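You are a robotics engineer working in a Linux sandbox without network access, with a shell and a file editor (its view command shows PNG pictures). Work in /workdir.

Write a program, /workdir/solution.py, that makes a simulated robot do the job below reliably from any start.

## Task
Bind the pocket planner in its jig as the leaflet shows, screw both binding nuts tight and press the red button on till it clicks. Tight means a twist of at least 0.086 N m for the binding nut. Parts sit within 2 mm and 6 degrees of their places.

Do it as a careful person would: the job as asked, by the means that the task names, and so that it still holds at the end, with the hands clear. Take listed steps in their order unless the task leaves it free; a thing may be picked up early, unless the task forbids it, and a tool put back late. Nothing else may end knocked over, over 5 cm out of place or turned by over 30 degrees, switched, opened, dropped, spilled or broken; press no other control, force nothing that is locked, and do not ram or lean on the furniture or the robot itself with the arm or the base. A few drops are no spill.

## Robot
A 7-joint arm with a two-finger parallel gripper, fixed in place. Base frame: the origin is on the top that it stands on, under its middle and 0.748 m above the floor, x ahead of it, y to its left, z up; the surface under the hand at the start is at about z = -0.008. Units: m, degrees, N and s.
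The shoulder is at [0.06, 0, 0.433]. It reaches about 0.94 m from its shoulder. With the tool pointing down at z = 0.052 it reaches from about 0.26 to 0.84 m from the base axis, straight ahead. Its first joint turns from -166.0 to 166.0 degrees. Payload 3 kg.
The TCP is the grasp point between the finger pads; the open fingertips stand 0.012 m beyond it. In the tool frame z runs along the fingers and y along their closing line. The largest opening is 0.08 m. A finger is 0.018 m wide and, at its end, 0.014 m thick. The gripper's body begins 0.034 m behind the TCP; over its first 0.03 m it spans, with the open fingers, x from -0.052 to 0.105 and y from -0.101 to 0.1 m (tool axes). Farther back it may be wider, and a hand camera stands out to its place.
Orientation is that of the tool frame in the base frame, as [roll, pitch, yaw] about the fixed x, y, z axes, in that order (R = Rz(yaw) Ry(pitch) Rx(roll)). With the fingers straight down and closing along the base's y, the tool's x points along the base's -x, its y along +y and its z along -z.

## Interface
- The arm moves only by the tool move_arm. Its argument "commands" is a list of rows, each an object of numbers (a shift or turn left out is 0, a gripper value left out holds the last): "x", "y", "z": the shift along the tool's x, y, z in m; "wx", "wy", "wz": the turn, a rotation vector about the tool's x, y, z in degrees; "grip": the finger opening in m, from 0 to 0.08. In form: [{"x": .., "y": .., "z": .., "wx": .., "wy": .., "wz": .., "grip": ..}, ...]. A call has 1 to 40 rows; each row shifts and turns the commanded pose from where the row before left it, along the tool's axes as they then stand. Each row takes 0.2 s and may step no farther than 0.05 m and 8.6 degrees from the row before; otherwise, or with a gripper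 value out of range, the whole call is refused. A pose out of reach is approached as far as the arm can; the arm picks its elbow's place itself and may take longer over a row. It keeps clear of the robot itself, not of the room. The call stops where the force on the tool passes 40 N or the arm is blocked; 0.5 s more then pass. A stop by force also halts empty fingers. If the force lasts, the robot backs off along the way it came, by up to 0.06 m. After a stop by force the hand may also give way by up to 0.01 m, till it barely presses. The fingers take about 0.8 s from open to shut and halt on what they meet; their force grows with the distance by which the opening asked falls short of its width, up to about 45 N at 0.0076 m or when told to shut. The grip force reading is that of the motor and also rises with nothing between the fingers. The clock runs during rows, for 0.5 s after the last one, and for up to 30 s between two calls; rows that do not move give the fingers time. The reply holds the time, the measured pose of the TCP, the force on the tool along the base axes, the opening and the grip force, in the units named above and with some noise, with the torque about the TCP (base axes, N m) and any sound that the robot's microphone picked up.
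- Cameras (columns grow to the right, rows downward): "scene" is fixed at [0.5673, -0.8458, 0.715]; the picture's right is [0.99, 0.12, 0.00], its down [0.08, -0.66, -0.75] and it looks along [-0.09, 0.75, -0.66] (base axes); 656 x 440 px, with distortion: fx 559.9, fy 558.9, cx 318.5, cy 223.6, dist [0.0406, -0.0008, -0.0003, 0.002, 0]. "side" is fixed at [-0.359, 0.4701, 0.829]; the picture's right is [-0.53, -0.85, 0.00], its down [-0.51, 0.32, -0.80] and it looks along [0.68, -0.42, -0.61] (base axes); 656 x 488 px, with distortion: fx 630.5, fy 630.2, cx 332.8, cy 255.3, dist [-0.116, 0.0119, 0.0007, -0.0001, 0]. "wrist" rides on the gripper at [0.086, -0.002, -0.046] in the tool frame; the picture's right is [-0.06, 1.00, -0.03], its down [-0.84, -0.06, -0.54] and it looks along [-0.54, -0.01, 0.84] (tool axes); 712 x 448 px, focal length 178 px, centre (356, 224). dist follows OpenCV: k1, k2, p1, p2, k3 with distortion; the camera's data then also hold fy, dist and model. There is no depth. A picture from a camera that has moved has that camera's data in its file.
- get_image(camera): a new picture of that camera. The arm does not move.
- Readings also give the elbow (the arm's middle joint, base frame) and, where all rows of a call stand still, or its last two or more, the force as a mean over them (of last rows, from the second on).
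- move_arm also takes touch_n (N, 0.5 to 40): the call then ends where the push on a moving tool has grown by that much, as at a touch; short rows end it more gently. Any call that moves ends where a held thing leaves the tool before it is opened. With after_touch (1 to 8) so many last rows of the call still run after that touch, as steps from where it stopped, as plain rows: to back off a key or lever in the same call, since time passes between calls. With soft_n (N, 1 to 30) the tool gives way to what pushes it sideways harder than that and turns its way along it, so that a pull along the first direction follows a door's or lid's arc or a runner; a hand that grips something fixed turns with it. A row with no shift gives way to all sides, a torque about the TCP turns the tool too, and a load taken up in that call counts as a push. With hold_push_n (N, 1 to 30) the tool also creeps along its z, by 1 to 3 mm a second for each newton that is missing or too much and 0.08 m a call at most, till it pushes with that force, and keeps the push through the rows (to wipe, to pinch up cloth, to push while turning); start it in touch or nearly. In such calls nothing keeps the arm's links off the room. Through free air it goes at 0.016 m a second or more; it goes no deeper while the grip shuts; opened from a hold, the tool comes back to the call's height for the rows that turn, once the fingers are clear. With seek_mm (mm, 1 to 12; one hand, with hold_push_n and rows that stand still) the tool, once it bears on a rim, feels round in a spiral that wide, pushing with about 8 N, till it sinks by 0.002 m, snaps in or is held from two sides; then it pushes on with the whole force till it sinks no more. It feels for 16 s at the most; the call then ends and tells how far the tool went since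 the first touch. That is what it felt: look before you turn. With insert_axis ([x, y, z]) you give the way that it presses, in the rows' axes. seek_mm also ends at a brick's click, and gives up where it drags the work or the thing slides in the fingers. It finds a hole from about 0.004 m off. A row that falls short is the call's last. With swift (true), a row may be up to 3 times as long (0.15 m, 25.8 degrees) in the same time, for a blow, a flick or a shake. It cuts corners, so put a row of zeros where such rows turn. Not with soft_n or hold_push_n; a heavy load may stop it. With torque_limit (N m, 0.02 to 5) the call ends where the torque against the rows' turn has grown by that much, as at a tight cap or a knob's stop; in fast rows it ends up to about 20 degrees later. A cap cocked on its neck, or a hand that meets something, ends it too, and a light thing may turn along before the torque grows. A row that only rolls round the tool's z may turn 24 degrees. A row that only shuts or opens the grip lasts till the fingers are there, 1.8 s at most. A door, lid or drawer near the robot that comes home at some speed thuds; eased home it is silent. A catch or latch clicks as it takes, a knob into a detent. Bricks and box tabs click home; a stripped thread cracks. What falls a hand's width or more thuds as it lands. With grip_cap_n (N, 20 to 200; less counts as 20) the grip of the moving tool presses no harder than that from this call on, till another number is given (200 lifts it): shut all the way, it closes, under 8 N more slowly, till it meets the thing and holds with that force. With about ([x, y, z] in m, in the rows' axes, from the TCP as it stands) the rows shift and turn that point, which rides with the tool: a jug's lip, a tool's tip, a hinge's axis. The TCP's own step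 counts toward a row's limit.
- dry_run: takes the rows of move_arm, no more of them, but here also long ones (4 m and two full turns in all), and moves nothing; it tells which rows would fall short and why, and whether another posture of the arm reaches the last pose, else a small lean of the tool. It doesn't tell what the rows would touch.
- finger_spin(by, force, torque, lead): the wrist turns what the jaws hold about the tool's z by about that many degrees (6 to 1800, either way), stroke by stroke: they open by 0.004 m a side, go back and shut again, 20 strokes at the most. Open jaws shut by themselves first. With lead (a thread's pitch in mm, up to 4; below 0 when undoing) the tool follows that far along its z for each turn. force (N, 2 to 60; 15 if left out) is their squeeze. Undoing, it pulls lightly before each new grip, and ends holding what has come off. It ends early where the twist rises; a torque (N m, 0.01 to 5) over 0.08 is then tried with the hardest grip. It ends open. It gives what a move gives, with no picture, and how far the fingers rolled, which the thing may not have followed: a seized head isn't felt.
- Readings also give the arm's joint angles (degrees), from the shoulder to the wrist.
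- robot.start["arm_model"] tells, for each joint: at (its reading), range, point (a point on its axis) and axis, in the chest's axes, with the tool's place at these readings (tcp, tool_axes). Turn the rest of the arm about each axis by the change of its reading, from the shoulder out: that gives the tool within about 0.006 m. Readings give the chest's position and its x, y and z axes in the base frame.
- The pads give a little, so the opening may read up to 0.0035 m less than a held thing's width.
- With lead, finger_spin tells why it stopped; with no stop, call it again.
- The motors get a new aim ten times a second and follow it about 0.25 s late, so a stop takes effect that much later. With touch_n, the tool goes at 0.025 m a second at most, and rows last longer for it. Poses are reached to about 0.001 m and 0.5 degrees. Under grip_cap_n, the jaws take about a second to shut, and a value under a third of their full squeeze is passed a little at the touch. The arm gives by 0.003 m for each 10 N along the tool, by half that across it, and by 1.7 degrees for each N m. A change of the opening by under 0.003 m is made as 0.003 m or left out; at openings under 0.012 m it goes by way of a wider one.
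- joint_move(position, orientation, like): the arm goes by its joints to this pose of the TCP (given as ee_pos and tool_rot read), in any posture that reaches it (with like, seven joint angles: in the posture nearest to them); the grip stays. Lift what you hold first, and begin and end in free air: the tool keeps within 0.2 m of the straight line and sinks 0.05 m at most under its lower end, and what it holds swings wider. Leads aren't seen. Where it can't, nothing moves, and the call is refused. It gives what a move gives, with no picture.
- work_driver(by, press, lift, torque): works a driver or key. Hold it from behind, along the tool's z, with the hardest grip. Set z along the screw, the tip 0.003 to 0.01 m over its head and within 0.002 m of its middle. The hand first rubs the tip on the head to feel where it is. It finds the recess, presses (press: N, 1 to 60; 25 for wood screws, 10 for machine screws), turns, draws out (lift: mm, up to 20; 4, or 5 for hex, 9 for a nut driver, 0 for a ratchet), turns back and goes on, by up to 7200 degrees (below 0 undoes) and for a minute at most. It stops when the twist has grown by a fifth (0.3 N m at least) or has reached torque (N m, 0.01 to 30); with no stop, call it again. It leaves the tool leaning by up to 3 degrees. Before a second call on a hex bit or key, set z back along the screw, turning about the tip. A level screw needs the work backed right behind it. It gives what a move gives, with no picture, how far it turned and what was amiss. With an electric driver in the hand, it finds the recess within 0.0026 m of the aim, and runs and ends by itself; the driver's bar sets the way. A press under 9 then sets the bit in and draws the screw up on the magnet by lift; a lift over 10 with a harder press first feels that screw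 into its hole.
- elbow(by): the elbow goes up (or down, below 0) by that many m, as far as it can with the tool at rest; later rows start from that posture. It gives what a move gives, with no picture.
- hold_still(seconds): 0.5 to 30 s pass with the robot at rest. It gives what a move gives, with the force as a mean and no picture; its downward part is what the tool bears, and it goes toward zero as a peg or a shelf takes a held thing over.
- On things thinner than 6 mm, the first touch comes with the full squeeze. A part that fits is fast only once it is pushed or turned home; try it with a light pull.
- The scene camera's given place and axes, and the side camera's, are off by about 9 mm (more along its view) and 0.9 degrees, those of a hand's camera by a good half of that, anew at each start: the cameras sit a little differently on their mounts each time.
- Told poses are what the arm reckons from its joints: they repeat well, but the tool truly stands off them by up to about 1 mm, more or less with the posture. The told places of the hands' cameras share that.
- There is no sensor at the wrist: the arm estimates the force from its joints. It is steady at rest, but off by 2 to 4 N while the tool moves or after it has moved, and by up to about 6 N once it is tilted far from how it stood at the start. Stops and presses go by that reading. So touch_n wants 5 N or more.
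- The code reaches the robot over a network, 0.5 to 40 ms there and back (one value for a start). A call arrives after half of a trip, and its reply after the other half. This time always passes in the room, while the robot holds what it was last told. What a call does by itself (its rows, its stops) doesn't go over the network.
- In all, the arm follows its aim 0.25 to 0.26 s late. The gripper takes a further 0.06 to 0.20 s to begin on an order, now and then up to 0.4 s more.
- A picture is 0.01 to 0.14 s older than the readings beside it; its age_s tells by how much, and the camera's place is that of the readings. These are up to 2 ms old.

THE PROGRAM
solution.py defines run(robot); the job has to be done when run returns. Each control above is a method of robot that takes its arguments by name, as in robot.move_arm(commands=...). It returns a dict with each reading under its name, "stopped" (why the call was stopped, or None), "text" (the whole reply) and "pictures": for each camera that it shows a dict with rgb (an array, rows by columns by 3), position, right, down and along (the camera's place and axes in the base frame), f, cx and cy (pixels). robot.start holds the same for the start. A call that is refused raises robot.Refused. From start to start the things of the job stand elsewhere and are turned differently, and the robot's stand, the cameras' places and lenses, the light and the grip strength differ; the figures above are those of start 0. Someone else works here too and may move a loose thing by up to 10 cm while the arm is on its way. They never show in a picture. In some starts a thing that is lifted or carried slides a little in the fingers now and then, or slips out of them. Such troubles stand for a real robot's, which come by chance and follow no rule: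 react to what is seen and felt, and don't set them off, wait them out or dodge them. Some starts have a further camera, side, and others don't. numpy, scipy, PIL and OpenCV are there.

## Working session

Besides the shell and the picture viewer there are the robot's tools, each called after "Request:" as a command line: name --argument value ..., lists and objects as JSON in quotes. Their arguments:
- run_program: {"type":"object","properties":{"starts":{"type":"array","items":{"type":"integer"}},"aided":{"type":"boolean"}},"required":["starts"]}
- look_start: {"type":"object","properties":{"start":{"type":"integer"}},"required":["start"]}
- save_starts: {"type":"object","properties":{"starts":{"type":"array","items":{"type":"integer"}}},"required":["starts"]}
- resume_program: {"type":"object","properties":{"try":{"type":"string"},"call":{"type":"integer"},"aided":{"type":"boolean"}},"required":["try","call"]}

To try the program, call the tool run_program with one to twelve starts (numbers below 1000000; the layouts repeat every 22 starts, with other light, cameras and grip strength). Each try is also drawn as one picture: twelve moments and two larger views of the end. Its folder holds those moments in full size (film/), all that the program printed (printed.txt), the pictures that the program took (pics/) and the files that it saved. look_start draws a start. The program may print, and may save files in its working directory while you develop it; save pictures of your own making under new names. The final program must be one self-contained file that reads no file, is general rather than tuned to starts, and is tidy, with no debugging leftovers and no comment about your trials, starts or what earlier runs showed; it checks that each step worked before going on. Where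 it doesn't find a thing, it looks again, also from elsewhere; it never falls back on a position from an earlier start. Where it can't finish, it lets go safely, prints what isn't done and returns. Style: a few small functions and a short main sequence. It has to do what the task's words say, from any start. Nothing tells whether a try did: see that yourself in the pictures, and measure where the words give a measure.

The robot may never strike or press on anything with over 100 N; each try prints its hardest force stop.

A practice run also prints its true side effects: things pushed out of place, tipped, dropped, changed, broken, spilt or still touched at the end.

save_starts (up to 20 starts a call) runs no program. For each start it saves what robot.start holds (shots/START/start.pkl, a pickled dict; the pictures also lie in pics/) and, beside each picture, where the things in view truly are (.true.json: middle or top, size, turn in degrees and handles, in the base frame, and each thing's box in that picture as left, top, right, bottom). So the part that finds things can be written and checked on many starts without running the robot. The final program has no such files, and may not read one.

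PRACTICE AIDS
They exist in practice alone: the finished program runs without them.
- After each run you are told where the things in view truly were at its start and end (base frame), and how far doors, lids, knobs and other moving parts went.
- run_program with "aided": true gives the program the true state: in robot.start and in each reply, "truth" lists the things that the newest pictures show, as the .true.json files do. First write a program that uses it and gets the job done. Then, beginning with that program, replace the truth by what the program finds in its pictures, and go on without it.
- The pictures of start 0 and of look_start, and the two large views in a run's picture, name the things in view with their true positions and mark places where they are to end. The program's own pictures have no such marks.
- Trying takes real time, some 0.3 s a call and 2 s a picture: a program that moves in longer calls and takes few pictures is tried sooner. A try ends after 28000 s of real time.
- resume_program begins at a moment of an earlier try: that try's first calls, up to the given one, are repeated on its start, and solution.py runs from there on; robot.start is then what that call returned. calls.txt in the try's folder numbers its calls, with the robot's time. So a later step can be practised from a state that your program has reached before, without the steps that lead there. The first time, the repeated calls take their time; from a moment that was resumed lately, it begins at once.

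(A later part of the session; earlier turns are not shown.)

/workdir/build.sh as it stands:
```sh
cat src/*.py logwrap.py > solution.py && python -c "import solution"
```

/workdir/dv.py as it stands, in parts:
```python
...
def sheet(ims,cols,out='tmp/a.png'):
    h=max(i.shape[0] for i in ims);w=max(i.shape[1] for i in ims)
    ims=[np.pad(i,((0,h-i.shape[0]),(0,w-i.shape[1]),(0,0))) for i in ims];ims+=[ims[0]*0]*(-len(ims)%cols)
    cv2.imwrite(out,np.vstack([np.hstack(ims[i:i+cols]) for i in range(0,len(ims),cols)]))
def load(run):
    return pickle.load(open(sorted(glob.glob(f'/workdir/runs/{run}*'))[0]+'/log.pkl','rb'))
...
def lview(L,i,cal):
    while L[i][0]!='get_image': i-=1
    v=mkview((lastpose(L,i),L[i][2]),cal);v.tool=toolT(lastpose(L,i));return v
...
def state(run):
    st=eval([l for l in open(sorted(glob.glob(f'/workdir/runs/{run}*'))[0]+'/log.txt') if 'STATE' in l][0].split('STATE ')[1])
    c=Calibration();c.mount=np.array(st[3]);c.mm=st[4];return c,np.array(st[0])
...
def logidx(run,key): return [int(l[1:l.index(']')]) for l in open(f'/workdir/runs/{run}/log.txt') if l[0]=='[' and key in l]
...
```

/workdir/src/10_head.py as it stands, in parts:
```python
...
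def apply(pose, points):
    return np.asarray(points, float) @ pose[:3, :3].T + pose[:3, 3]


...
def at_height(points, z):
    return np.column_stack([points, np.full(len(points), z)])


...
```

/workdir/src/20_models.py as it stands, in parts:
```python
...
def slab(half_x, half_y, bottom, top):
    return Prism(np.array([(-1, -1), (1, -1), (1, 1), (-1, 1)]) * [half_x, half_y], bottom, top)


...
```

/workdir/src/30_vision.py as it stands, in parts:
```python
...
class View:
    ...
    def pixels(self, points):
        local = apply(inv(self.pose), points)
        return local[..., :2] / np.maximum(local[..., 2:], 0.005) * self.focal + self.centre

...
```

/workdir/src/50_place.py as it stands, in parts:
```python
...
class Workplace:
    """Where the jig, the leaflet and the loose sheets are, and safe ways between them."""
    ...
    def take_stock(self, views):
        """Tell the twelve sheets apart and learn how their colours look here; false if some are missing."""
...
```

```bash
cd /workdir && cat src/70_fittings.py src/90_main.py logwrap.py dv.py; cat tmp/h5.py
```

```text
# ---------------------------------------------------------------- the nuts and the button

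SEARCH_SPOTS = [(0, -0.16), (-0.15, -0.12), (0.15, -0.12), (-0.15, 0), (0.15, 0), (0, 0), (0, -0.28), (-0.3, -0.1), (0.3, -0.1)]
TIPPING_SPOT, PINCH_HEIGHT = (10, -30), 0.002


class Fitter(Handler):
    """Fetches the nuts and the button and fixes them on the stack."""

    def __init__(self, work):
        super().__init__(work)
        self.taken, self.opening = [], 17 * work.mm + MARGIN

    def seek(self, spot):
        """Look at a spot from two sides and note the loose fittings round it; gives the views."""
        work = self.work
        across = shift(*place(within(spot, 0.22, 0.8))) @ turn(z=azimuth(spot))
        height = work.desk + (0.15 if apart(spot, work.jig) < 0.1 else 0.1) - spot[2, 3]
        views = [work.view_of(across @ shift(y=y), height=height) for y in (-0.04, 0.04)]
        seen = see_fittings(views, [level_at(spot, work.desk + z * work.mm) for z in (7, 15, 25, 68)], 0.14)
        work.loose = [(colour, pose) for colour, pose in seen if (inv(work.leaflet) @ pose)[2, 3] > 0.008
                      and pose[2, 3] > work.desk - 0.008
                      and all(apart(pose, work.stack_pose(0, other)) > 0.008 for other in self.taken)
                      ] + [entry for entry in work.loose if apart(entry[1], spot) > 0.1]
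        return views

    def find(self, part):
        """The pose of a loose fitting as seen from close by, and the direction across the walls near it."""
        work = self.work
        self.arm.grip(0.08)
        spots = [pose for colour, pose in work.loose if colour == part.colour]
        for spot in spots + [work.jig @ shift(x, y) for x, y in SEARCH_SPOTS]:
            for _ in range(3):
                views = self.seek(spot)
                near = [pose for colour, pose in work.loose if colour == part.colour]
                if not near:
                    break
                pose = min(near, key=lambda other: apart(other, spot) > 0.02)
                if apart(pose, spot) < 0.02:
                    say('  found', place(pose) * 1e3, slant(pose), (pose[2, 3] - work.desk) * 1e3)
                    return pose, edge_bearing(views, place(pose))
                spot = pose
        raise Trouble(f"the {part.name} is not to be seen")

    def obstacles(self, pose):
        """Points on the jig, the stack and the fittings other than the one at this pose."""
        work = self.work
        points = [(x, y, z) for x, y, z in product(range(-28, 29, 7), range(-57, 51, 7), (5, work.stack))]
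        points += [(x, y, -8) for x, y in product(range(-60, 61, 10), range(-80, 81, 10))]
        points += [(x, y, GUIDE_TOP) for x, y in product((-34, -20, 20, 34), (-56, -40, 40, 56))]
        points += [corner for post in POSTS for corner in prism_corners(rod(post, 3 + 6 * (post in self.taken), 38, 44))]
        return np.vstack([apply(work.jig, np.array(points) * work.mm)]
                         + [apply(other, prism_corners(NUT.model[1]) * work.mm) for _, other in work.loose if other is not pose])

    def grasps(self, pose, across):
        """Poses of the tool that pinch a fitting's rim with the fingertips just over what it lies on."""
        middle, lying = apply(pose, (0, 0, 0.006)), abs(pose[2, 2]) < 0.5
        floor = middle[2] - 0.0083 if lying else min(pose[2, 3], apply(pose, (0, 0, 0.01))[2])
        if lying:
            ways = [(bearing(pose[:3, 2]) + flip, lean) for flip, lean in product((0, 180), (-20, -7, 0, 12, 25))]
        else:
            ways = product(range(-75, 91, 15), (0, 180), (0, 10, -7, 20))
            ways = [(across + skew + flip, lean) for skew, flip, lean in sorted(ways, key=lambda way: abs(way[0]) + abs(way[2]))]
        hands = [hand_at([*middle[:2], floor + 0.008], yaw, lean) @ shift(z=-0.006) for yaw, lean in ways]
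        return [hand @ shift(z=apply(hand, fingers(0))[..., 2].min() - floor - PINCH_HEIGHT) for hand in hands]

    def goals(self, held, spot):
        """Poses of the tool that hold the fitting upright over a spot, or else that tip it over on the cover."""
        work, yaws = self.work, heading(self.work.jig) - 90 + np.array([0, 30, -30, 60, -60, 90, -90, 135, -135])
        tip = (bearing((-held[2, 2], held[0, 2])) + 135) % 360 - 135
        if abs(tip) < 35:
            hands = [hand_at((0, 0, 0), yaw, tip) for yaw in yaws]
            return [shift(*place(work.stack_pose(POST_TOP + 4, spot)) - place(hand @ held)) @ hand for hand in hands]
        leans = [tip + rest + short for rest, short in product((0, -90, 90), (-10, -18))]
        hands = [hand_at((0, 0, 0), yaw, lean) for lean, yaw in product(leans, yaws) if -35 < lean < 75]
        target, corners = place(work.stack_pose(work.stack, TIPPING_SPOT)), fingers(0).reshape(-1, 3)
        corners = np.vstack([corners, apply(held, prism_corners(rod((0, 0), 7, 0, 10)) * work.mm)])
        return [shift(*target - [*apply(hand @ held, (0, 0, 0.006))[:2], apply(hand, corners)[:, 2].min()]) @ hand for hand in hands]

    def plan(self, pose, across, spot):
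        """The first grasp with which the arm can take the fitting on, and the tool's pose at the end."""
        work, points = self.work, self.obstacles(pose)
        for hand in self.grasps(pose, across):
            tried = any(apart(hand, other) < 0.01 and norm(rotvec(inv(hand) @ other)) % 168 < 12 for other in self.blocked)
            goals = [goal for goal in self.goals(inv(hand) @ pose, spot) if not hits(raised(goal, 0.003), self.opening, points)]
            if goals and not tried and not hits(hand, self.opening, points) and work.can_pick(hand):
                for goal in goals:
                    if work.can_carry(hand, goal):
                        say('  plan', heading(hand) - across, 180 - slant(hand), heading(goal) - heading(work.jig), 180 - slant(goal))
                        return hand, goal
        self.blocked.clear()
        raise Trouble("there is no room for the fingers")

    def pick(self, part, pose, hand):
        """Feel for what the fitting lies on and pinch it just above that; gives its pose in the tool's frame, or None."""
        arm = self.arm
        self.work.visit(backed(hand, 0.07))
        arm.grip(self.opening)
        arm.settle(raised(hand, 0.035))
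        touched = not arm.feel(raised(hand, -PINCH_HEIGHT - 0.003))
        higher = (arm.pose[2, 3] + PINCH_HEIGHT - hand[2, 3]) * touched
        say('    floor', touched, higher * 1e3)
        if higher > 0.0035:
            self.blocked.append(hand)
            arm.try_move(raised(hand, 0.05), step=0.01)
            return None
        hand, pose = raised(hand, higher), raised(pose, higher)
        if not self.pinch(part, hand, 16.5):
            return None
        held = inv(arm.pose) @ pose
        return shift(y=-apply(held, (0, 0, 0.006))[1]) @ held

    def see_held(self, view, part, held):
        """Measure whether the fitting has slid in the fingers; gives how it sits now."""
        found = fit([view], part.model, self.arm.pose @ held, rise=0.0003)
        slide = (inv(self.arm.pose) @ found.pose - held)[0, 3]
        say('    held', place(held) * 1e3, place(inv(self.arm.pose) @ found.pose) * 1e3, found.whole, distinctness([view], part.model, found.pose))
        return shift(slide) @ held if found.whole > 0.5 and abs(slide) > 0.0015 else held

    def fetch(self, part, spot):
        """Bring the fitting upright over a spot of the stack; one that lies otherwise is tipped over first."""
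        work = self.work
        for _ in range(10):
            pose, across = self.find(part)
            hand, goal = self.plan(pose, across, spot)
            held = self.pick(part, pose, hand)
            if held is None:
                continue
            work.loose = [entry for entry in work.loose if entry[1] is not pose]
            self.arm.move(raised(self.arm.aim, 0.04), step=0.02)
            work.carry(raised(goal, 0.015))
            before, held = work.jig, self.look_down(part, held)
            goal = work.jig @ inv(before) @ goal
            if slant(pose) < 45:
                return goal, held
            self.put_down(raised(goal, -0.002))
            work.loose.insert(0, (part.colour, goal @ held))
        raise Trouble(f"the {part.name} can't be taken")

    def mount(self, part, spot, top):
        """Set the fitting loosely on the post or stud that has its top at this height."""
        work, arm = self.work, self.arm
        goal, held = self.fetch(part, spot)
        for dither in 3 * DITHER[1:5]:
            goal = shift(*dither) @ shift(*place(work.stack_pose(top + 3, spot)) - place(goal @ held)) @ goal
            arm.settle(goal)
            for stirs in range(3):
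                if stirs:
                    arm.stir(raised(goal, arm.pose[2, 3] - goal[2, 3] - 0.001))
                arm.feel(raised(goal, -0.012))
                sunk = top - work.height_of(arm.pose @ held)
                say('    mount', sunk, arm.reply["ft_force"], err(arm.pose, goal))
                if sunk > 1.2:
                    return self.release()
            arm.move(raised(goal, 0.008), step=0.005)
            held = self.look_down(part, held)
        raise Trouble(f"the {part.name} does not go on")

    def sits(self, part, spot):
        """Whether the fitting is seen on its post or stud."""
        work = self.work
        self.arm.grip(0.08)
        view = work.view_of(work.jig, heading(work.jig) - 90)
        work.see_jig(view)
        found = fit([view], part.model, work.stack_pose(work.stack + 3, spot), rise=0.003)
        say('    sits', err(found.pose, work.stack_pose(work.stack, spot))[:3], found.whole, distinctness([view], part.model, found.pose))
        return distinctness([view], part.model, found.pose) > 0.7 and apart(found.pose, work.stack_pose(0, spot)) < 0.003

    def proud(self, part, spot):
        """By how many millimetres the fitting is felt to stand off the cover."""
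        top = self.work.stack_pose(self.work.stack + part.model[-1].top, spot)
        gap = (self.work.touch(place(top), heading(self.work.jig) - 90) - top[2, 3]) / self.work.mm
        say('    proud', gap)
        return gap

    def tighten(self, post):
        """Spin a nut down its post; true if it stopped at the torque, down on the cover."""
        work, arm = self.work, self.arm
        gap = self.proud(NUT, post)
        hand = hand_at(place(work.stack_pose(work.stack + gap + 2.5, post)) + [0, 0, FINGERTIP], heading(work.jig) - 90)
        arm.grip(self.opening)
        arm.settle(hand)
        tight = any(arm.spin(1800, 0.12) for _ in range(6)) and arm.spin(90, 0.14)
        arm.move(raised(arm.aim, 0.05), step=0.02)
        return tight and self.proud(NUT, post) < 1.5

    def press(self, spot):
        """Press on the button with the shut fingertips, harder and harder; true if it clicked."""
        work, arm = self.work, self.arm
        hand = hand_at(place(work.stack_pose(work.stack + 9, spot)) + [0, 0, FINGERTIP], heading(work.jig) - 90)
        arm.grip(0)
        arm.move(raised(hand, 0.05), raised(hand, 0.012))
        arm.feel(raised(hand, -0.002))
        for _ in range(16):
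            if arm.clicks or arm.reply["ft_force"][2] > 33:
                break
            arm.try_move(raised(arm.aim, -0.001), rest=2)
            say('    press', arm.reply["ft_force"], work.height_of(arm.pose))
        arm.move(raised(hand, 0.06), step=0.02)
        return arm.clicks > 0

    def fix(self, part, spot, top, fasten):
        """Set a fitting on its spot and fasten it."""
        self.arm.clicks = 0
        for _ in range(3):
            if not self.sits(part, spot):
                self.persist(part, lambda: self.mount(part, spot, top), lambda: self.sits(part, spot))
            if fasten(spot):
                return self.taken.append(spot)
        raise Trouble(f"the {part.name} is not fast")


# ---------------------------------------------------------------- the job

def steps(work, order):
    """The names and actions of the job's steps, for this order of the dividers."""
    stacker, fitter = Stacker(work), Fitter(work)
    sheets = [Part("back cover", "cover", BACK)]
    for colour in order:
        sheets += [Part("page block", "page", PAGE), Part(f"{colour} divider", colour, DIVIDER)]
    for sheet in sheets + [Part("front cover", "cover", FRONT)]:
        yield sheet.name, partial(stacker.add, sheet)
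    for post in POSTS:
        yield NUT.name, partial(fitter.fix, NUT, post, POST_TOP, fitter.tighten)
    yield BUTTON.name, partial(fitter.fix, BUTTON, STUD, STUD_TOP, fitter.press)


def run(robot):
    arm = Arm(robot)
    work, to_do = Workplace(arm), [("the whole job", None)]
    try:
        to_do = list(steps(work, work.survey()))
        while to_do:
            to_do[0][1]()
            to_do.pop(0)
            say('STATE' if len(to_do) == 3 else 'st', repr([a.tolist() for a in (work.jig, work.leaflet, work.seat, work.arm.calibration.mount)] + [float(work.mm), work.stack]))
        print("The planner is bound.")
    except (Trouble, robot.Refused) as trouble:
        print(f"Stopped, because {trouble}. Not done:", ", ".join(name for name, _ in to_do))
    with suppress(Trouble, robot.Refused):
        arm.grip(max(arm.reply["opening"], 0.03))
        arm.move(raised(arm.aim, 0.04), aloft(raised(arm.aim, 0.04)))


# ---- development logging (not part of the final program)
import pickle as _pk, traceback as _tb
np.set_printoptions(suppress=True, linewidth=200, precision=2)
_LOG, _TXT = [], []
def say(*a):
    _TXT.append('[%d] ' % len(_LOG) + ' '.join('%.4g' % x if isinstance(x, float) else str(x) for x in a))
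class _Spy:
    def __init__(s, r):
        s.r, s.start, s.Refused = r, r.start, r.Refused
        _LOG.append(('start', {}, r.start))
    def __getattr__(s, n):
        def f(**k):
            o = getattr(s.r, n)(**k); _LOG.append((n, k, o))
            if o.get('stopped'): say('   STOP', n, o['stopped'][:150], o.get('ft_force'))
            if o.get('heard'): say('   SOUND', o['heard'])
            return o
        return f
def truth_now(name, near=(0, 0, 0)):
    for n, k, o in reversed(_LOG):
        c = [t for t in o.get('truth') or [] if t['name'] == name]
        if c: return min(c, key=lambda t: norm(np.array(t['centre']) - near))
_run = run
def run(robot):
    _LOG.clear(); _TXT.clear()
    try: _run(_Spy(robot))
    except Exception: say(_tb.format_exc()); print(_tb.format_exc()[-300:])
    open('log.txt', 'w').write('\n'.join(_TXT) + '\n'); _pk.dump(_LOG, open('log.pkl', 'wb'))
def err(a, b):
    d = inv(b) @ a; return np.r_[place(d) * 1e3, rotvec(d)]
"""offline helpers: loads src/*.py into this namespace"""
import glob,pickle,time,sys,json,os
for _f in sorted(glob.glob('/workdir/src/[0-8]*.py')): exec(compile(open(_f).read(),_f,'exec'))
say=print
np.set_printoptions(suppress=True,linewidth=200,precision=3)
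def toolT(r):
    T=shift(*r['ee_pos']);T[:3,:3]=Rotation.from_euler('xyz',r['tool_rot'],degrees=True).as_matrix();return T
def hblocks(T,w):
    B=[[(x,s*(w/2+y),z) for x in(-.0095,.0095) for y,z in((0,.012),(.014,.012),(0,-.04),(.028,-.04))] for s in(1,-1)]
    B.append(list(product((-.03,.02),(-.1,.1),(-.033,-.04))))
    return [apply(T,b) for b in B]
def mkview(l,cal): return View(l[1]['pictures']['wrist'],cal,hblocks(toolT(l[0]),l[0]['opening']))
def overlay(v,items,k=2,box=None):
    im=cv2.resize(v.rgb[...,::-1],None,fx=k,fy=k,interpolation=cv2.INTER_CUBIC);U=[]
    for model,pose in items:
        P,Dn,db,nu=model_edges(v,model,pose)
        if not len(P): continue
        _,off,_=find_edges(v,P,Dn,1.5)
        for u,o,d in zip(v.pixels(P),off,db):
            U.append(u);cv2.circle(im,tuple(np.round(((u+.5)*k-.5)*16).astype(int)),12,(0,255,0) if abs(o)<.9+d else (255,0,255),-1,cv2.LINE_AA,4)
    if box:
        c=(np.min(U,0)+np.max(U,0))/2*k if U else np.array(im.shape[1::-1])/2
        im=cv2.getRectSubPix(im,box,tuple(np.round(c)+.5))
    return im
def sheet(ims,cols,out='tmp/a.png'):
    h=max(i.shape[0] for i in ims);w=max(i.shape[1] for i in ims)
    ims=[np.pad(i,((0,h-i.shape[0]),(0,w-i.shape[1]),(0,0))) for i in ims];ims+=[ims[0]*0]*(-len(ims)%cols)
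    cv2.imwrite(out,np.vstack([np.hstack(ims[i:i+cols]) for i in range(0,len(ims),cols)]))
def load(run):
    return pickle.load(open(sorted(glob.glob(f'/workdir/runs/{run}*'))[0]+'/log.pkl','rb'))
def lastpose(L,i):
    while 'ee_pos' not in L[i][2] or L[i][0]=='dry_run': i-=1
    return L[i][2]
def lview(L,i,cal):
    while L[i][0]!='get_image': i-=1
    v=mkview((lastpose(L,i),L[i][2]),cal);v.tool=toolT(lastpose(L,i));return v
def err(a,b):
    d=inv(b)@a; return np.r_[place(d)*1e3,rotvec(d)].round(2)
def state(run):
    st=eval([l for l in open(sorted(glob.glob(f'/workdir/runs/{run}*'))[0]+'/log.txt') if 'STATE' in l][0].split('STATE ')[1])
    c=Calibration();c.mount=np.array(st[3]);c.mm=st[4];return c,np.array(st[0])
def crop(v,p,k=5,w=56):
    u=v.pixels(np.array(p));im=cv2.resize(v.rgb[...,::-1],None,fx=k,fy=k,interpolation=cv2.INTER_CUBIC)
    return cv2.getRectSubPix(im,(w*k,w*k),tuple(np.round(u*k)+.5))
def calwork(run):
    st=eval([l for l in open(f'/workdir/runs/{run}/log.txt') if '] CAL' in l][0].split('CAL ')[1])
    class A: calibration=Calibration()
    w=Workplace(A);w.jig,w.leaflet,w.seat,A.calibration.mount=map(np.array,st[:4]);A.calibration.mm=st[4];return w
def logidx(run,key): return [int(l[1:l.index(']')]) for l in open(f'/workdir/runs/{run}/log.txt') if l[0]=='[' and key in l]
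def dwork(d):
    class A: calibration=Calibration()
    A.calibration.mm,A.calibration.mount=d['mm'],d['mount'];w=Workplace(A);w.jig=d['jig'];return w
def leaf(w,views):
    points = np.vstack([stereo_points(*pair) for pair in zip(views, views[1:])])
    points = points[(points[:, 2] > w.desk + 0.05) & (norm(points - place(w.jig), axis=1) < 0.5)]
    w.leaflet=leaning_plane(points, w.desk);return w.leaflet
from dv import *
from multiprocessing import Pool
D=pickle.load(open('tmp/D.pkl','rb'))
def tray(hx,hy):
    w=slab(hx,2.5,8,33);return [slab(hx,hy,0,8),w._replace(outline=w.outline+[0,hy-2.5])]
def one(s):
    d=D[s];w=dwork(d);V=[mkview(l,w.arm.calibration) for l in d['over'][:3]];leaf(w,V)
    plane=level_at(w.jig,w.desk)@turn(z=heading(w.leaflet));items=[];txt='%d %.2f '%(s,w.mm*1e3);t0=time.time()
    for half,n in ((131,139),2),((72,24),1):
        Fs=[]
        for size in np.arange(.88,1.15,.02):
            M=tray(*np.array(half)*size)
            Fs+=[(fit(V,M,g,rise=0,reach=4),M,size) for g in both_ways(search(V[1],M,plane,.35,5)) if g[:3,0]@plane[:3,0]>.75]
        K=[]
        for f in sorted(Fs,key=lambda f:-f[0].whole-f[0].body):
            if all(apart(f[0].pose,k[0].pose)>.1 for k in K): K.append(f)
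        txt+=' | '+' '.join('%d/%d@%.2f'%(100*k.body,100*k.detail,z) for k,M,z in K[:n+1]);items+=[(M,k.pose) for k,M,z in K[:n]]
    g=apply(plane@shift(z=.008),np.stack([*np.meshgrid(np.arange(-.44,.44,.0025),np.arange(.14,-.29,-.0025))]+[np.zeros((172,352))],-1))
    im=sample(V[1].rgb,V[1].pixels(g))[...,::-1].copy();cv2.putText(im,str(s),(2,12),0,.45,(0,0,255))
    for M,p in items:
        q=apply(inv(plane)@p,at_height(M[0].outline,0)*w.mm);cv2.polylines(im,[(np.c_[q[:,0]+.44,.14-q[:,1]]/.0025*16).astype(np.int32)],True,(255,0,0),1,cv2.LINE_AA,4)
    return txt+' %.0fs'%(time.time()-t0),im
cv2.setNumThreads(0)
R=Pool(2).map(one,sorted(D));print('\n'.join(r[0] for r in R));sheet([r[1] for r in R],4)
```

```bash
cd /workdir && sh build.sh; nproc; free -g | head -2; time python3 tmp/h5.py
```

```text
2
               total        used        free      shared  buff/cache   available
Mem:               3           0           3           0           0           3
0 0.97  | 86/90@1.06 75/69@1.08 44/53@0.92 | 74/85@1.10 82/23@0.88 21s
1 1.03  | 79/60@0.96 68/77@0.96 45/34@0.90 | 63/84@1.06 62/6@0.98 21s
2 1.06  | 61/62@0.88 49/86@0.90 44/11@0.88 | 65/81@1.06 56/21@0.88 18s
3 0.98  | 81/47@1.02 43/43@1.08 42/41@1.12 | 65/89@1.00 27/36@0.88 18s
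4 1.03  | 84/77@0.94 48/56@0.92 42/52@0.90 | 85/79@0.90 52/33@1.06 19s
5 1.04  | 89/57@0.92 78/60@0.92 36/35@0.88 | 64/75@0.92 75/11@0.88 18s
6 0.97  | 85/61@1.06 77/81@1.06 54/53@0.98 | 59/94@1.06 54/34@0.98 20s
7 0.96  | 89/89@0.98 78/76@0.96 62/45@0.92 | 76/89@0.96 65/5@0.96 19s
8 0.99  | 85/58@0.96 74/42@0.96 35/57@0.98 | 66/73@1.12 50/5@0.98 19s
9 0.93  | 92/51@1.06 78/53@1.08 67/20@0.88 | 85/86@1.10 20/35@0.88 20s
10 1.04  | 71/68@0.94 49/43@0.94 45/33@1.06 | 76/81@0.90 56/14@0.88 16s
11 1.01  | 78/73@0.92 56/79@0.90 46/35@1.02 | 70/74@0.96 73/4@0.96 19s
12 1.01  | 85/92@0.98 90/71@1.00 47/51@1.12 | 89/77@0.96 64/6@1.02 20s
13 0.95  | 92/77@1.00 78/68@1.02 71/51@0.90 | 77/91@1.14 69/2@1.08 22s
14 0.92  | 94/53@1.12 61/96@1.12 51/52@0.98 | 82/55@0.92 58/20@0.90 22s
15 1.04  | 85/67@1.00 73/42@1.00 41/49@1.02 | 85/69@0.88 81/18@0.94 18s
16 1.00  | 81/45@1.02 53/50@0.88 39/87@0.94 | 84/87@1.10 42/37@0.92 20s
17 0.99  | 89/72@1.06 91/61@1.04 45/38@1.08 | 73/90@1.00 20s
18 1.03  | 78/68@0.92 72/85@0.94 50/58@1.12 | 68/85@1.08 72/14@0.98 19s
19 0.98  | 72/80@1.00 59/31@1.04 46/37@0.90 | 86/90@0.98 29/49@1.06 21s
20 0.98  | 79/73@0.96 67/75@0.98 48/60@0.92 | 69/80@1.06 38/38@1.06 23s
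21 1.04  | 79/43@0.92 70/66@0.90 41/38@1.04 | 81/79@0.96 85/1@1.04 18s
real	4m2.014s
user	7m5.856s
sys	0m11.496s
```

View /workdir/tmp/a.png

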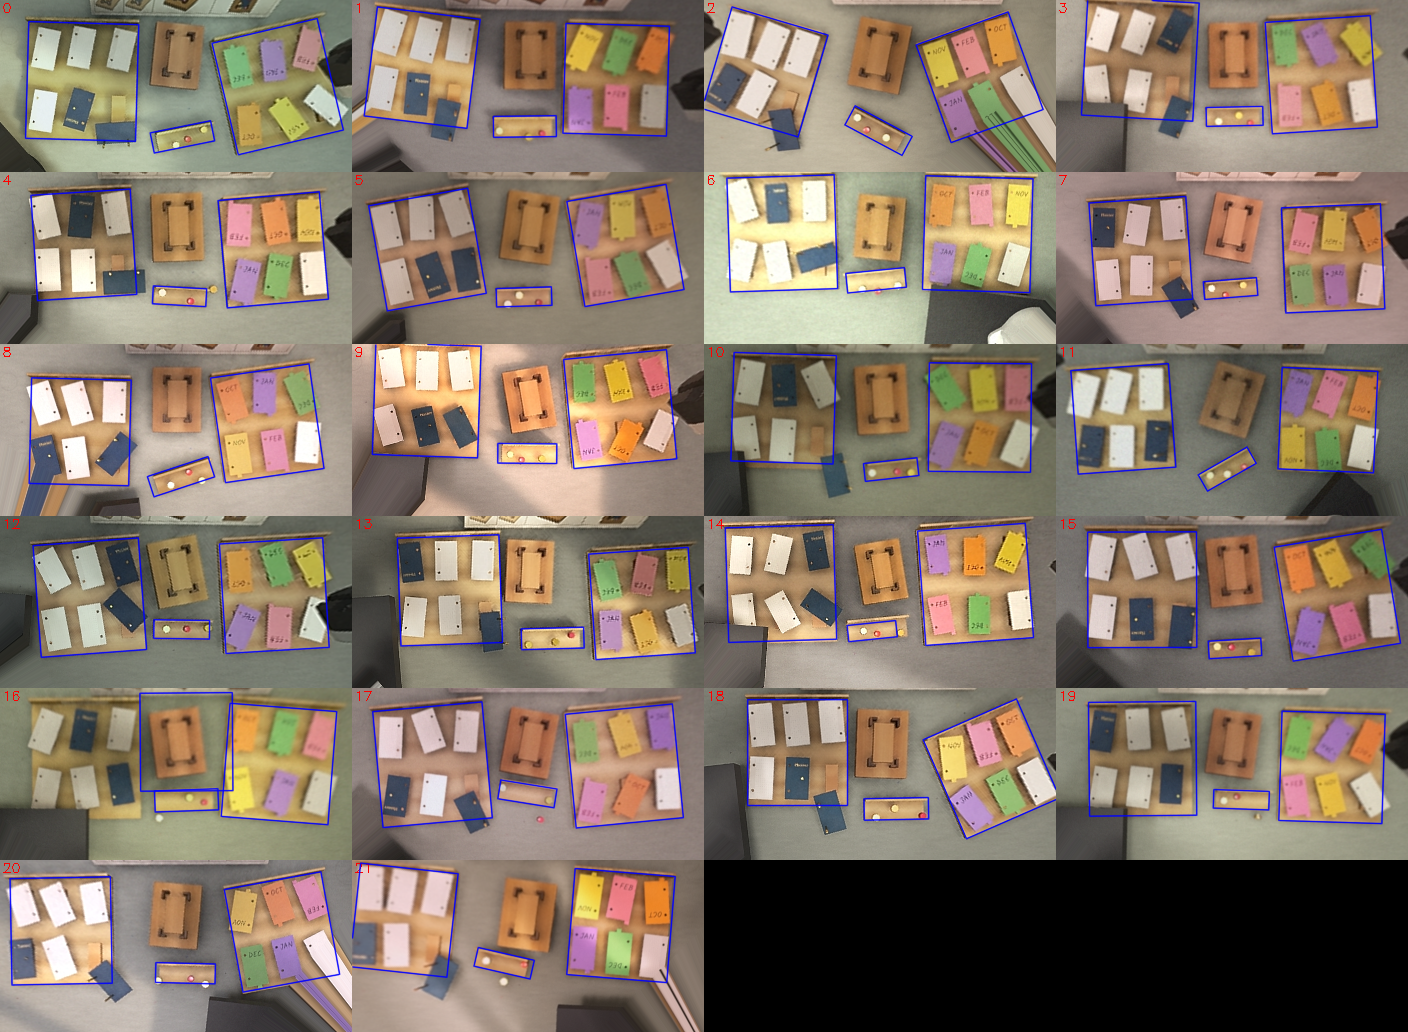

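```bash
cd /workdir && ls runs | tr '\n' ' '; du -sh runs; df -h . | tail -1; cat ev.sh sm.sh lg.sh mkres.py res.sh ed.py
```

```text
003_start15 004_start15 005_start0 005_start13 005_start17 005_start19 005_start20 005_start4 005_start6 005_start9 006_start15 007_start15 008_start15 009_start15 010_start15 010_start16 011_start14 011_start15 011_start16 011_start9 012_start14 012_start16 012_start9 013_start14 014_start11 015_start14 015_start19 015_start9 016_start9 017_start9 018_start9 019_start19 020_start38 020_start39 020_start41 020_start42 020_start43 020_start48 020_start49 020_start50 020_start52 020_start63 021_start20 022_start20 023_start14 024_start14 025_start0 025_start1 025_start11 025_start12 025_start17 025_start2 025_start20 025_start21 025_start4 025_start6 026_start20 027_start12 027_start20 028_start0 029_start0 029_start1 029_start16 029_start17 029_start19 029_start2 029_start21 029_start4 029_start5 029_start6 030_start0 031_start10 031_start13 031_start15 031_start18 031_start19 031_start3 031_start7 031_start8 032_start0 6.7G	runs
/dev/vda        252G  8.4G   73G  11% /
#!/bin/sh
# ev.sh RUN from to : events
awk -v a=$2 -v b=$3 '{n=substr($1,2)+0} /^\[/ && n>=a && n<=b' runs/$1/log.txt | grep -E '==|plan|drag|TROUBLE|blocked|Refused|staged|limit|recognise|SOUND|tamp|found|floor|sits|passed' | sed -E 's/ +/ /g; s/(side|offset|lean|roll|skew)=//g; s/, /,/g; s/recognise/rec/; s/Grasp//' | cut -c1-${4:-90}
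#!/bin/sh
# short summary of a run's logs
for d in runs/$1*; do echo "--- $d: sheets $(grep -c '\] ==' $d/log.txt), calls $(tail -1 $d/calls.txt | cut -c1-30)"; grep -E 'TROUBLE|untangle|Trouble:|Error|left the tool|SOUND|STATE|DONE|Refused' $d/log.txt | cut -c1-${2:-130} | head -${3:-8}; done
#!/bin/sh
# lg.sh RUN from to [width]
awk -v a=$2 -v b=$3 '{n=substr($1,2)+0} /^\[/ && n>=a && n<=b' runs/$1/log.txt | grep -vE 'settle|as much as|  jig |lined|check|\] st |STATE' | sed -E 's/ +/ /g; s/(side|offset|lean|roll|skew)=//g' | cut -c1-${4:-140}
"""python3 mkres.py exp.py RUN... : build solution.py that restores the STATE of the RUN whose jig is nearest (aided)"""
import sys,glob
st=[[l for l in open(f'runs/{r}/log.txt') if 'STATE' in l][0].split('STATE ')[1].strip() for r in sys.argv[2:]]
src=''.join(open(f).read() for f in sorted(glob.glob('src/[0-8]*.py')))
src+=f'''
def restore(robot):
    work = Workplace(Arm(robot)); stacker = Stacker(work)
    work.arm.reply = robot.hold_still(seconds=0.5); work.arm.aim = work.arm.pose; work.arm.look()
    st = min([{",".join(st)}], key=lambda s: norm(np.array(s[0])[:3, 3] - truth_now('binding jig')['centre'] - [0, 0, .0115]))
    work.jig, work.leaflet, work.seat, work.arm.calibration.mount = map(np.array, st[:4])
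    work.arm.calibration.mm, work.stack = st[4:6]
    return work, stacker
'''
open('solution.py','w').write(src+open(sys.argv[1]).read()+open('logwrap.py').read())
python3 mkres.py $1 029_start0 029_start2 029_start6 029_start16 029_start19 027_start20 029_start17 && python3 -c "import solution"
def cut(s,a,b,new):
    i=s.index(a);j=s.index(b,i) if b else len(s);return s[:i]+new+s[j:]
def rep(s,a,b):
    assert s.count(a)==1,(s.count(a),a);return s.replace(a,b)
class F:
    def __init__(s,n):
        import glob;s.p=glob.glob(f'/workdir/src/{n}*')[0];s.t=open(s.p).read()
    def cut(s,a,b,new): s.t=cut(s.t,a,b,new);open(s.p,'w').write(s.t)
    def rep(s,a,b): s.t=rep(s.t,a,b);open(s.p,'w').write(s.t)
```

```bash
cd /workdir && for r in 029_start1 029_start4 029_start5 029_start12 029_start21; do echo "## $r"; [ -d runs/$r ] && grep -E "==|drag|TROUBLE|blocked" runs/$r/log.txt | cut -c1-130 | awk '/==/{l=$0;next}{if(l)print l;l="";print}' | head -24; done
```

```text
## 029_start1
[135] == page block
[151] TROUBLE it slipped out of the fingers
[251] == green divider
[267] TROUBLE it slipped out of the fingers
[272] == green divider
[281]   drag [0.   0.   1.54] [32.68 -0.04] 0 -90 tilt [-7.94 -0.52] z 16.13
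[296]   drag [0.   0.   1.54] [ 0. 33.] 8.538e-07 -90 tilt [13.23 -0.47] z 7.564
[311]   drag [0.   0.   1.54] [ -0. -33.] 0 -90 tilt [12.98 -0.45] z 7.281
[326]   drag [0.   0.   1.54] [-0. 33.] 0 -90 tilt [13.76 -0.29] z 7.573
[341]   drag [0.   0.   1.54] [ 0. 33.] 0 -90 tilt [13.26 -0.51] z 7.605
[356]   drag [ 0.   -0.    1.54] [ -0. -33.] 0 -90 tilt [12.95 -0.31] z 7.524
[371]   drag [0.   0.   1.54] [  0. -33.] 0 -90 tilt [12.94 -0.03] z 7.629
[386]   drag [-0.   -0.    1.54] [ 0. 33.] 0 -90 tilt [13.52 -0.1 ] z 7.333
[401]   drag [-0.   -0.    1.54] [-0. 33.] 8.538e-07 -90 tilt [13.64 -0.46] z 7.83
[416]   drag [ 0.   -0.    1.54] [-32.09   0.  ] 0 -90 tilt [13.38  0.02] z 7.343
[431]   drag [-0.   -0.    1.54] [ -0. -33.] 1.207e-06 -90 tilt [ 9.66 -0.04] z 5.296
[446]   drag [-0.   -0.    1.54] [ -0. -33.] 0 -90 tilt [9.77 0.75] z 6.205
[454] TROUBLE the green divider can't be taken
[461] == green divider
[470]   drag [0.   0.   1.54] [10.85 -0.03] 0 -90 tilt [9.49 1.03] z 6.526
[492]     blocked 12.52
[502]   drag [0.   0.   1.54] [32.49 -0.11] 0 -90 tilt [10.07  1.02] z 7.107
[517]   drag [0.   0.   1.54] [  0. -33.] 0 -90 tilt [13.94 -0.31] z 7.704
[532]   drag [0.   0.   1.54] [-31.98  -0.06] 0 -90 tilt [14.11 -0.43] z 7.908
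## 029_start4
[296] == yellow divider
[305]   drag [0.   0.   1.55] [11.  0.] 30 180 tilt [-0.08  0.15] z 15.02
[322]   drag [-0.    0.    1.55] [11. -0.] 30 180 tilt [0.04 0.29] z 15.46
[344]     blocked 3.135
[354]   drag [-0.    0.    1.55] [33.  0.] 30 180 tilt [-0.09  0.05] z 15.29
[367] TROUBLE the yellow divider is out of reach
[374] == yellow divider
[391]   drag [ 0.   -0.    1.55] [  0.   -32.97] 30 1.776e-15 tilt [-15.45   2.24] z 14.93
[406]   drag [-0.    0.    1.55] [32.58  0.03] 30 150 tilt [-9.13  0.28] z 12.79
[421]   drag [ 0.   -0.    1.55] [ -0.   -32.99] 15 1.776e-15 tilt [-18.27   1.34] z 13.09
[436]   drag [ 0.   -0.    1.55] [ 0. 33.] 10 0 tilt [-7.57  0.4 ] z 12.7
[467]   drag [0.   0.   1.55] [-0. 33.] 10 330 tilt [-7.09  0.21] z 13.05
[486]   drag [-0.   -0.    1.55] [32.62 -0.02] 10 330 tilt [-8.68 -0.19] z 11.9
[501]   drag [0.   0.   1.55] [ 0. 33.] 10 330 tilt [-7.52 -0.08] z 12.04
[516]   drag [-0.   -0.    1.55] [32.71 -0.06] 10 -30 tilt [-7.58 -0.74] z 12.61
[531]   drag [0.   0.   1.55] [32.7  -0.01] 0 270 tilt [-7.73 -0.18] z 11.88
[546]   drag [-0.    0.    1.55] [ -0. -33.] 1.207e-06 270 tilt [-7.68 -0.13] z 11.85
[561]   drag [-0.   -0.    1.55] [-0. 33.] 10 330 tilt [-7.2   0.07] z 12.44
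[576]   drag [0.   0.   1.55] [ -0. -33.] 0 270 tilt [-7.35  0.1 ] z 12.29
[584] TROUBLE the yellow divider can't be taken
## 029_start5
[337] == orange divider
[346]   drag [ 0.   -0.    1.56] [33.  0.] 30 -210 tilt [ 0.15 -0.14] z 15.43
[368]     blocked 9.063
[376]   drag [-0.    0.    1.56] [32.55  0.02] 15 -210 tilt [-9.42  0.17] z 13.42
[398]     blocked 8.693
[409]   drag [0.   0.   1.56] [10.92 -0.08] 15 -180 tilt [-6.83 -3.41] z 14.33
[431]     blocked 10.34
## 029_start12
## 029_start21
[106] == page block
[122] TROUBLE it slipped out of the fingers
[194] == page block
[210] TROUBLE it slipped out of the fingers
[277] == page block
[293] TROUBLE it slipped out of the fingers
[298] == page block
[305]   drag [-0.    0.    4.16] [-29.85   0.02] 0 270 tilt [24.43  0.08] z 12.75
[320]   drag [-0.    0.    4.16] [-0. 33.] 8.538e-07 270 tilt [25.2   0.15] z 12.14
[339]   drag [-0.    0.    4.16] [-30.11  -0.07] 0 270 tilt [23.43 -0.27] z 12.47
[354]   drag [-0.    0.    4.16] [ 0. 33.] 0 270 tilt [24.35  0.11] z 11.86
[373]   drag [-0.    0.    4.16] [-30.27  -0.03] 0 270 tilt [22.84 -0.12] z 12.42
[388]   drag [0.   0.   4.16] [  0. -33.] 0 270 tilt [23.53  0.19] z 11.37
[403]   drag [-0.    0.    4.16] [-30.08  -0.05] 0 270 tilt [23.55 -0.19] z 11.58
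[420]   drag [0.   0.   4.16] [-33.   0.] 0 270 tilt [0.24 0.27] z 0.5199
[580] == orange divider
[655]   drag [20.8  41.6   1.56] [-23.25   4.19] 0 -60 tilt [40.67  7.23] z -35.18
[660] TROUBLE the arm fell short
[667] == orange divider
[693]   drag [ 0.   41.6   1.56] [-0.   -6.11] 0 -90 tilt [ 1.73 56.28] z -7.352
[713]   drag [-20.8  -41.6    1.56] [0.   6.14] 0 -90 tilt [ -5.21 -56.06] z -8.718
[769]   drag [ 20.8  -41.6    1.56] [-0.   15.68] 0 -90 tilt [  9.31 -49.75] z -5.227
[787]   drag [ 20.8  -41.6    1.56] [0.   5.79] 0 -90 tilt [ 10.73 -55.41] z -6.214
[801]   drag [-20.8   41.6    1.56] [ -0.   -16.97] 0 -90 tilt [-8.45 48.6 ] z -41.16
```

```bash
cd /workdir && cat tmp/mkD.py; cat > tmp/k1.py <<'E'
from dv import *
ims=[]
for run in '031_start3','031_start7','031_start10','031_start18':
    L=load(run);c,jig=state(run)
    st=eval([l for l in open(f'runs/{run}/log.txt') if '] st ' in l][0].split('] st ')[1])
    class A: calibration=c
    w=Workplace(A);w.jig,w.leaflet=np.array(st[0]),np.array(st[1])
    i=logidx(run,'stock')[0];I=[k for k in range(i) if L[k][0]=='get_image'][-3:]
    V=[lview(L,k,c) for k in I];w.take_stock(V)
    j=logidx(run,'found')[0];v=lview(L,j-1,c)
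    im=v.rgb[...,::-1].copy()
    for _,p in w.loose:
        q=v.pixels(apply(p,at_height(slab(14,32.5,0,0).outline,0)*c.mm));cv2.polylines(im,[(q*16).astype(np.int32)],True,(255,0,0),1,cv2.LINE_AA,4)
    ims.append(im);del L
sheet(ims,2)
E
PYTHONPATH=. python3 tmp/k1.py | cut -c1-60
```

```text
from dv import *
import re
D={}
for p in sorted(glob.glob('runs/02[0-9]*')+glob.glob('runs/03*')+glob.glob('runs/015*')):
    r=os.path.basename(p)
    if not os.path.exists(p+'/log.txt') or not logidx(r,' stock ') or not logidx(r,' cal '): continue
    txt=open(p+'/log.txt').read();L=load(r)
    m=list(re.finditer(r'cal (\S+) \[(.*?)\] \[(.*?)\] \[(.*?)\]',txt))[-1];g=[np.array(x.split(),float) for x in m.groups()]
    a=logidx(r,' cal ')[-1];b=logidx(r,' stock ')[-1];e=(logidx(r,'== back')+[len(L)])[0]
    G=lambda a,b:[({k:lastpose(L,i)[k] for k in('ee_pos','tool_rot','opening')},L[i][2]) for i in range(a,b) if L[i][0]=='get_image']
    D[int(r[9:])]=dict(run=r,mm=g[0][0]/1e3,mount=shift(*g[2]/1e3)@turn(*g[3]),jig=shift(*g[1]/1e3),over=G(a,b),fit=G(b,e))
pickle.dump(D,open('tmp/D.pkl','wb'));print({k:(v['run'][:3],len(v['over']),len(v['fit'])) for k,v in D.items()})Traceback (most recent call last):
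  File "/workdir/tmp/k1.py", line 1, in <module>
    from dv import *
  File "/workdir/dv.py", line 3, in <module>
    for _f in sorted(glob.glob('/workdir/src/[0-8]*.py')): exec(compile(open(_f).read(),_f,'exec'))
                                                           ~~~~^^^^^^^^^^^^^^^^^^^^^^^^^^^^^^^^^^^^
  File "/workdir/src/10_head.py", line 12, in <module>
    import cv2
ModuleNotFoundError: No module named 'cv2'
```

View /workdir/tmp/a.png

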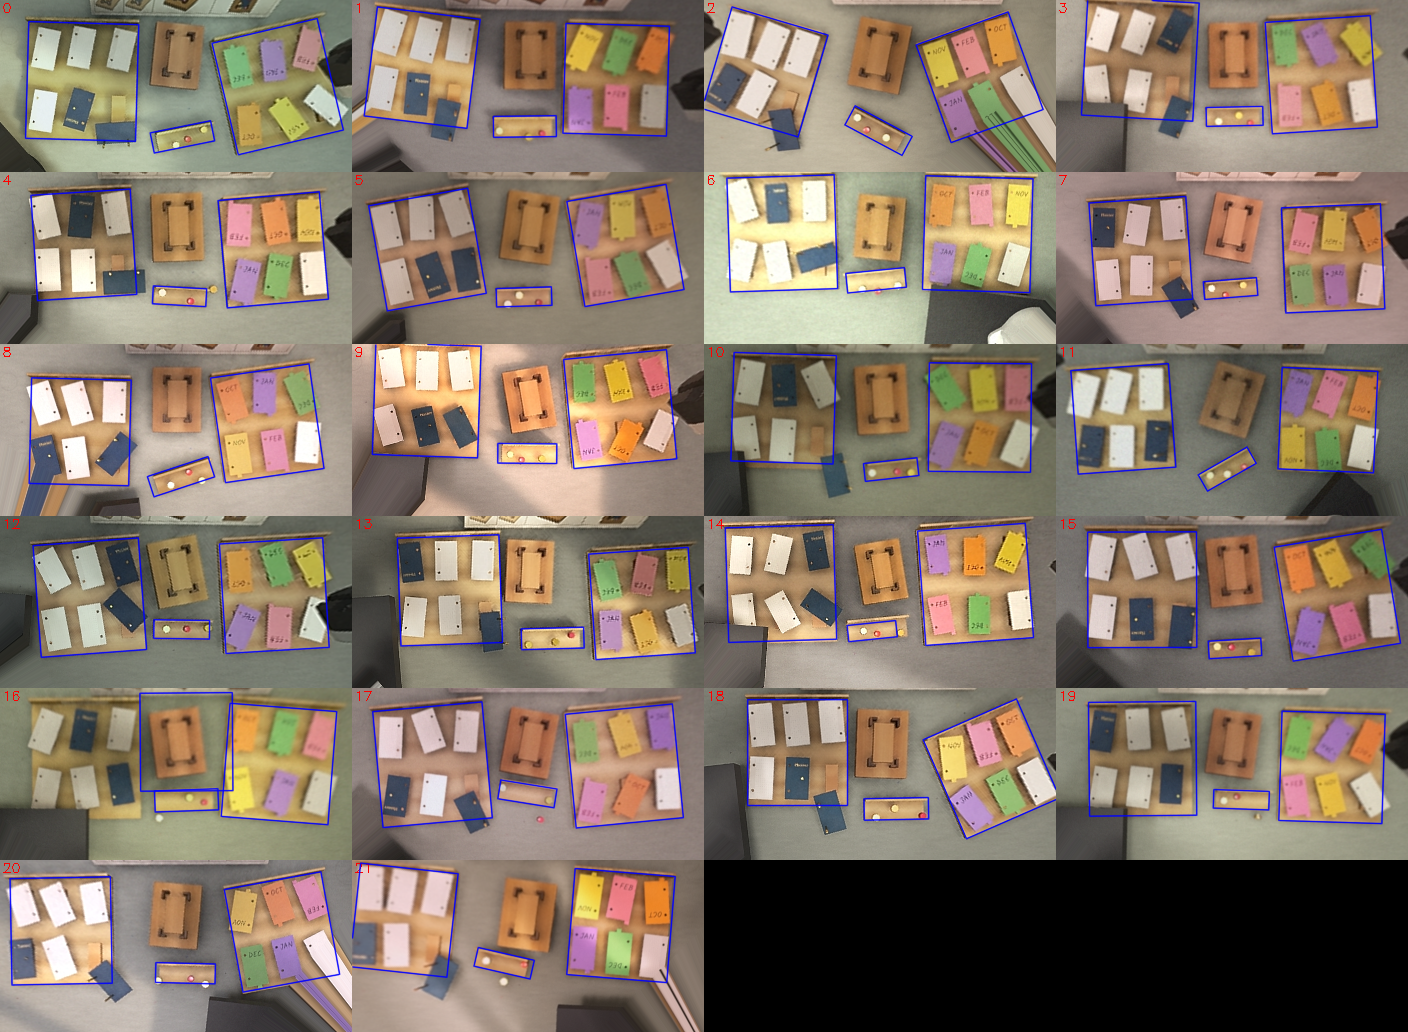

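```bash
cd /workdir && echo $PYTHONPATH; python3 tmp/k1.py | cut -c1-60
```

```text
stock 13 [('cover', 90, 62, 0.05), ('cover', 90, 37, 0.09), 
stock 13 [('cover', 97, 100, 0.24), ('cover', 94, 31, 0.23),
stock 13 [('cover', 91, 47, 0.29), ('cover', 95, 97, 0.3), (
stock 12 [('cover', 98, 87, 0.17), ('cover', 93, 58, 0.2), (
```

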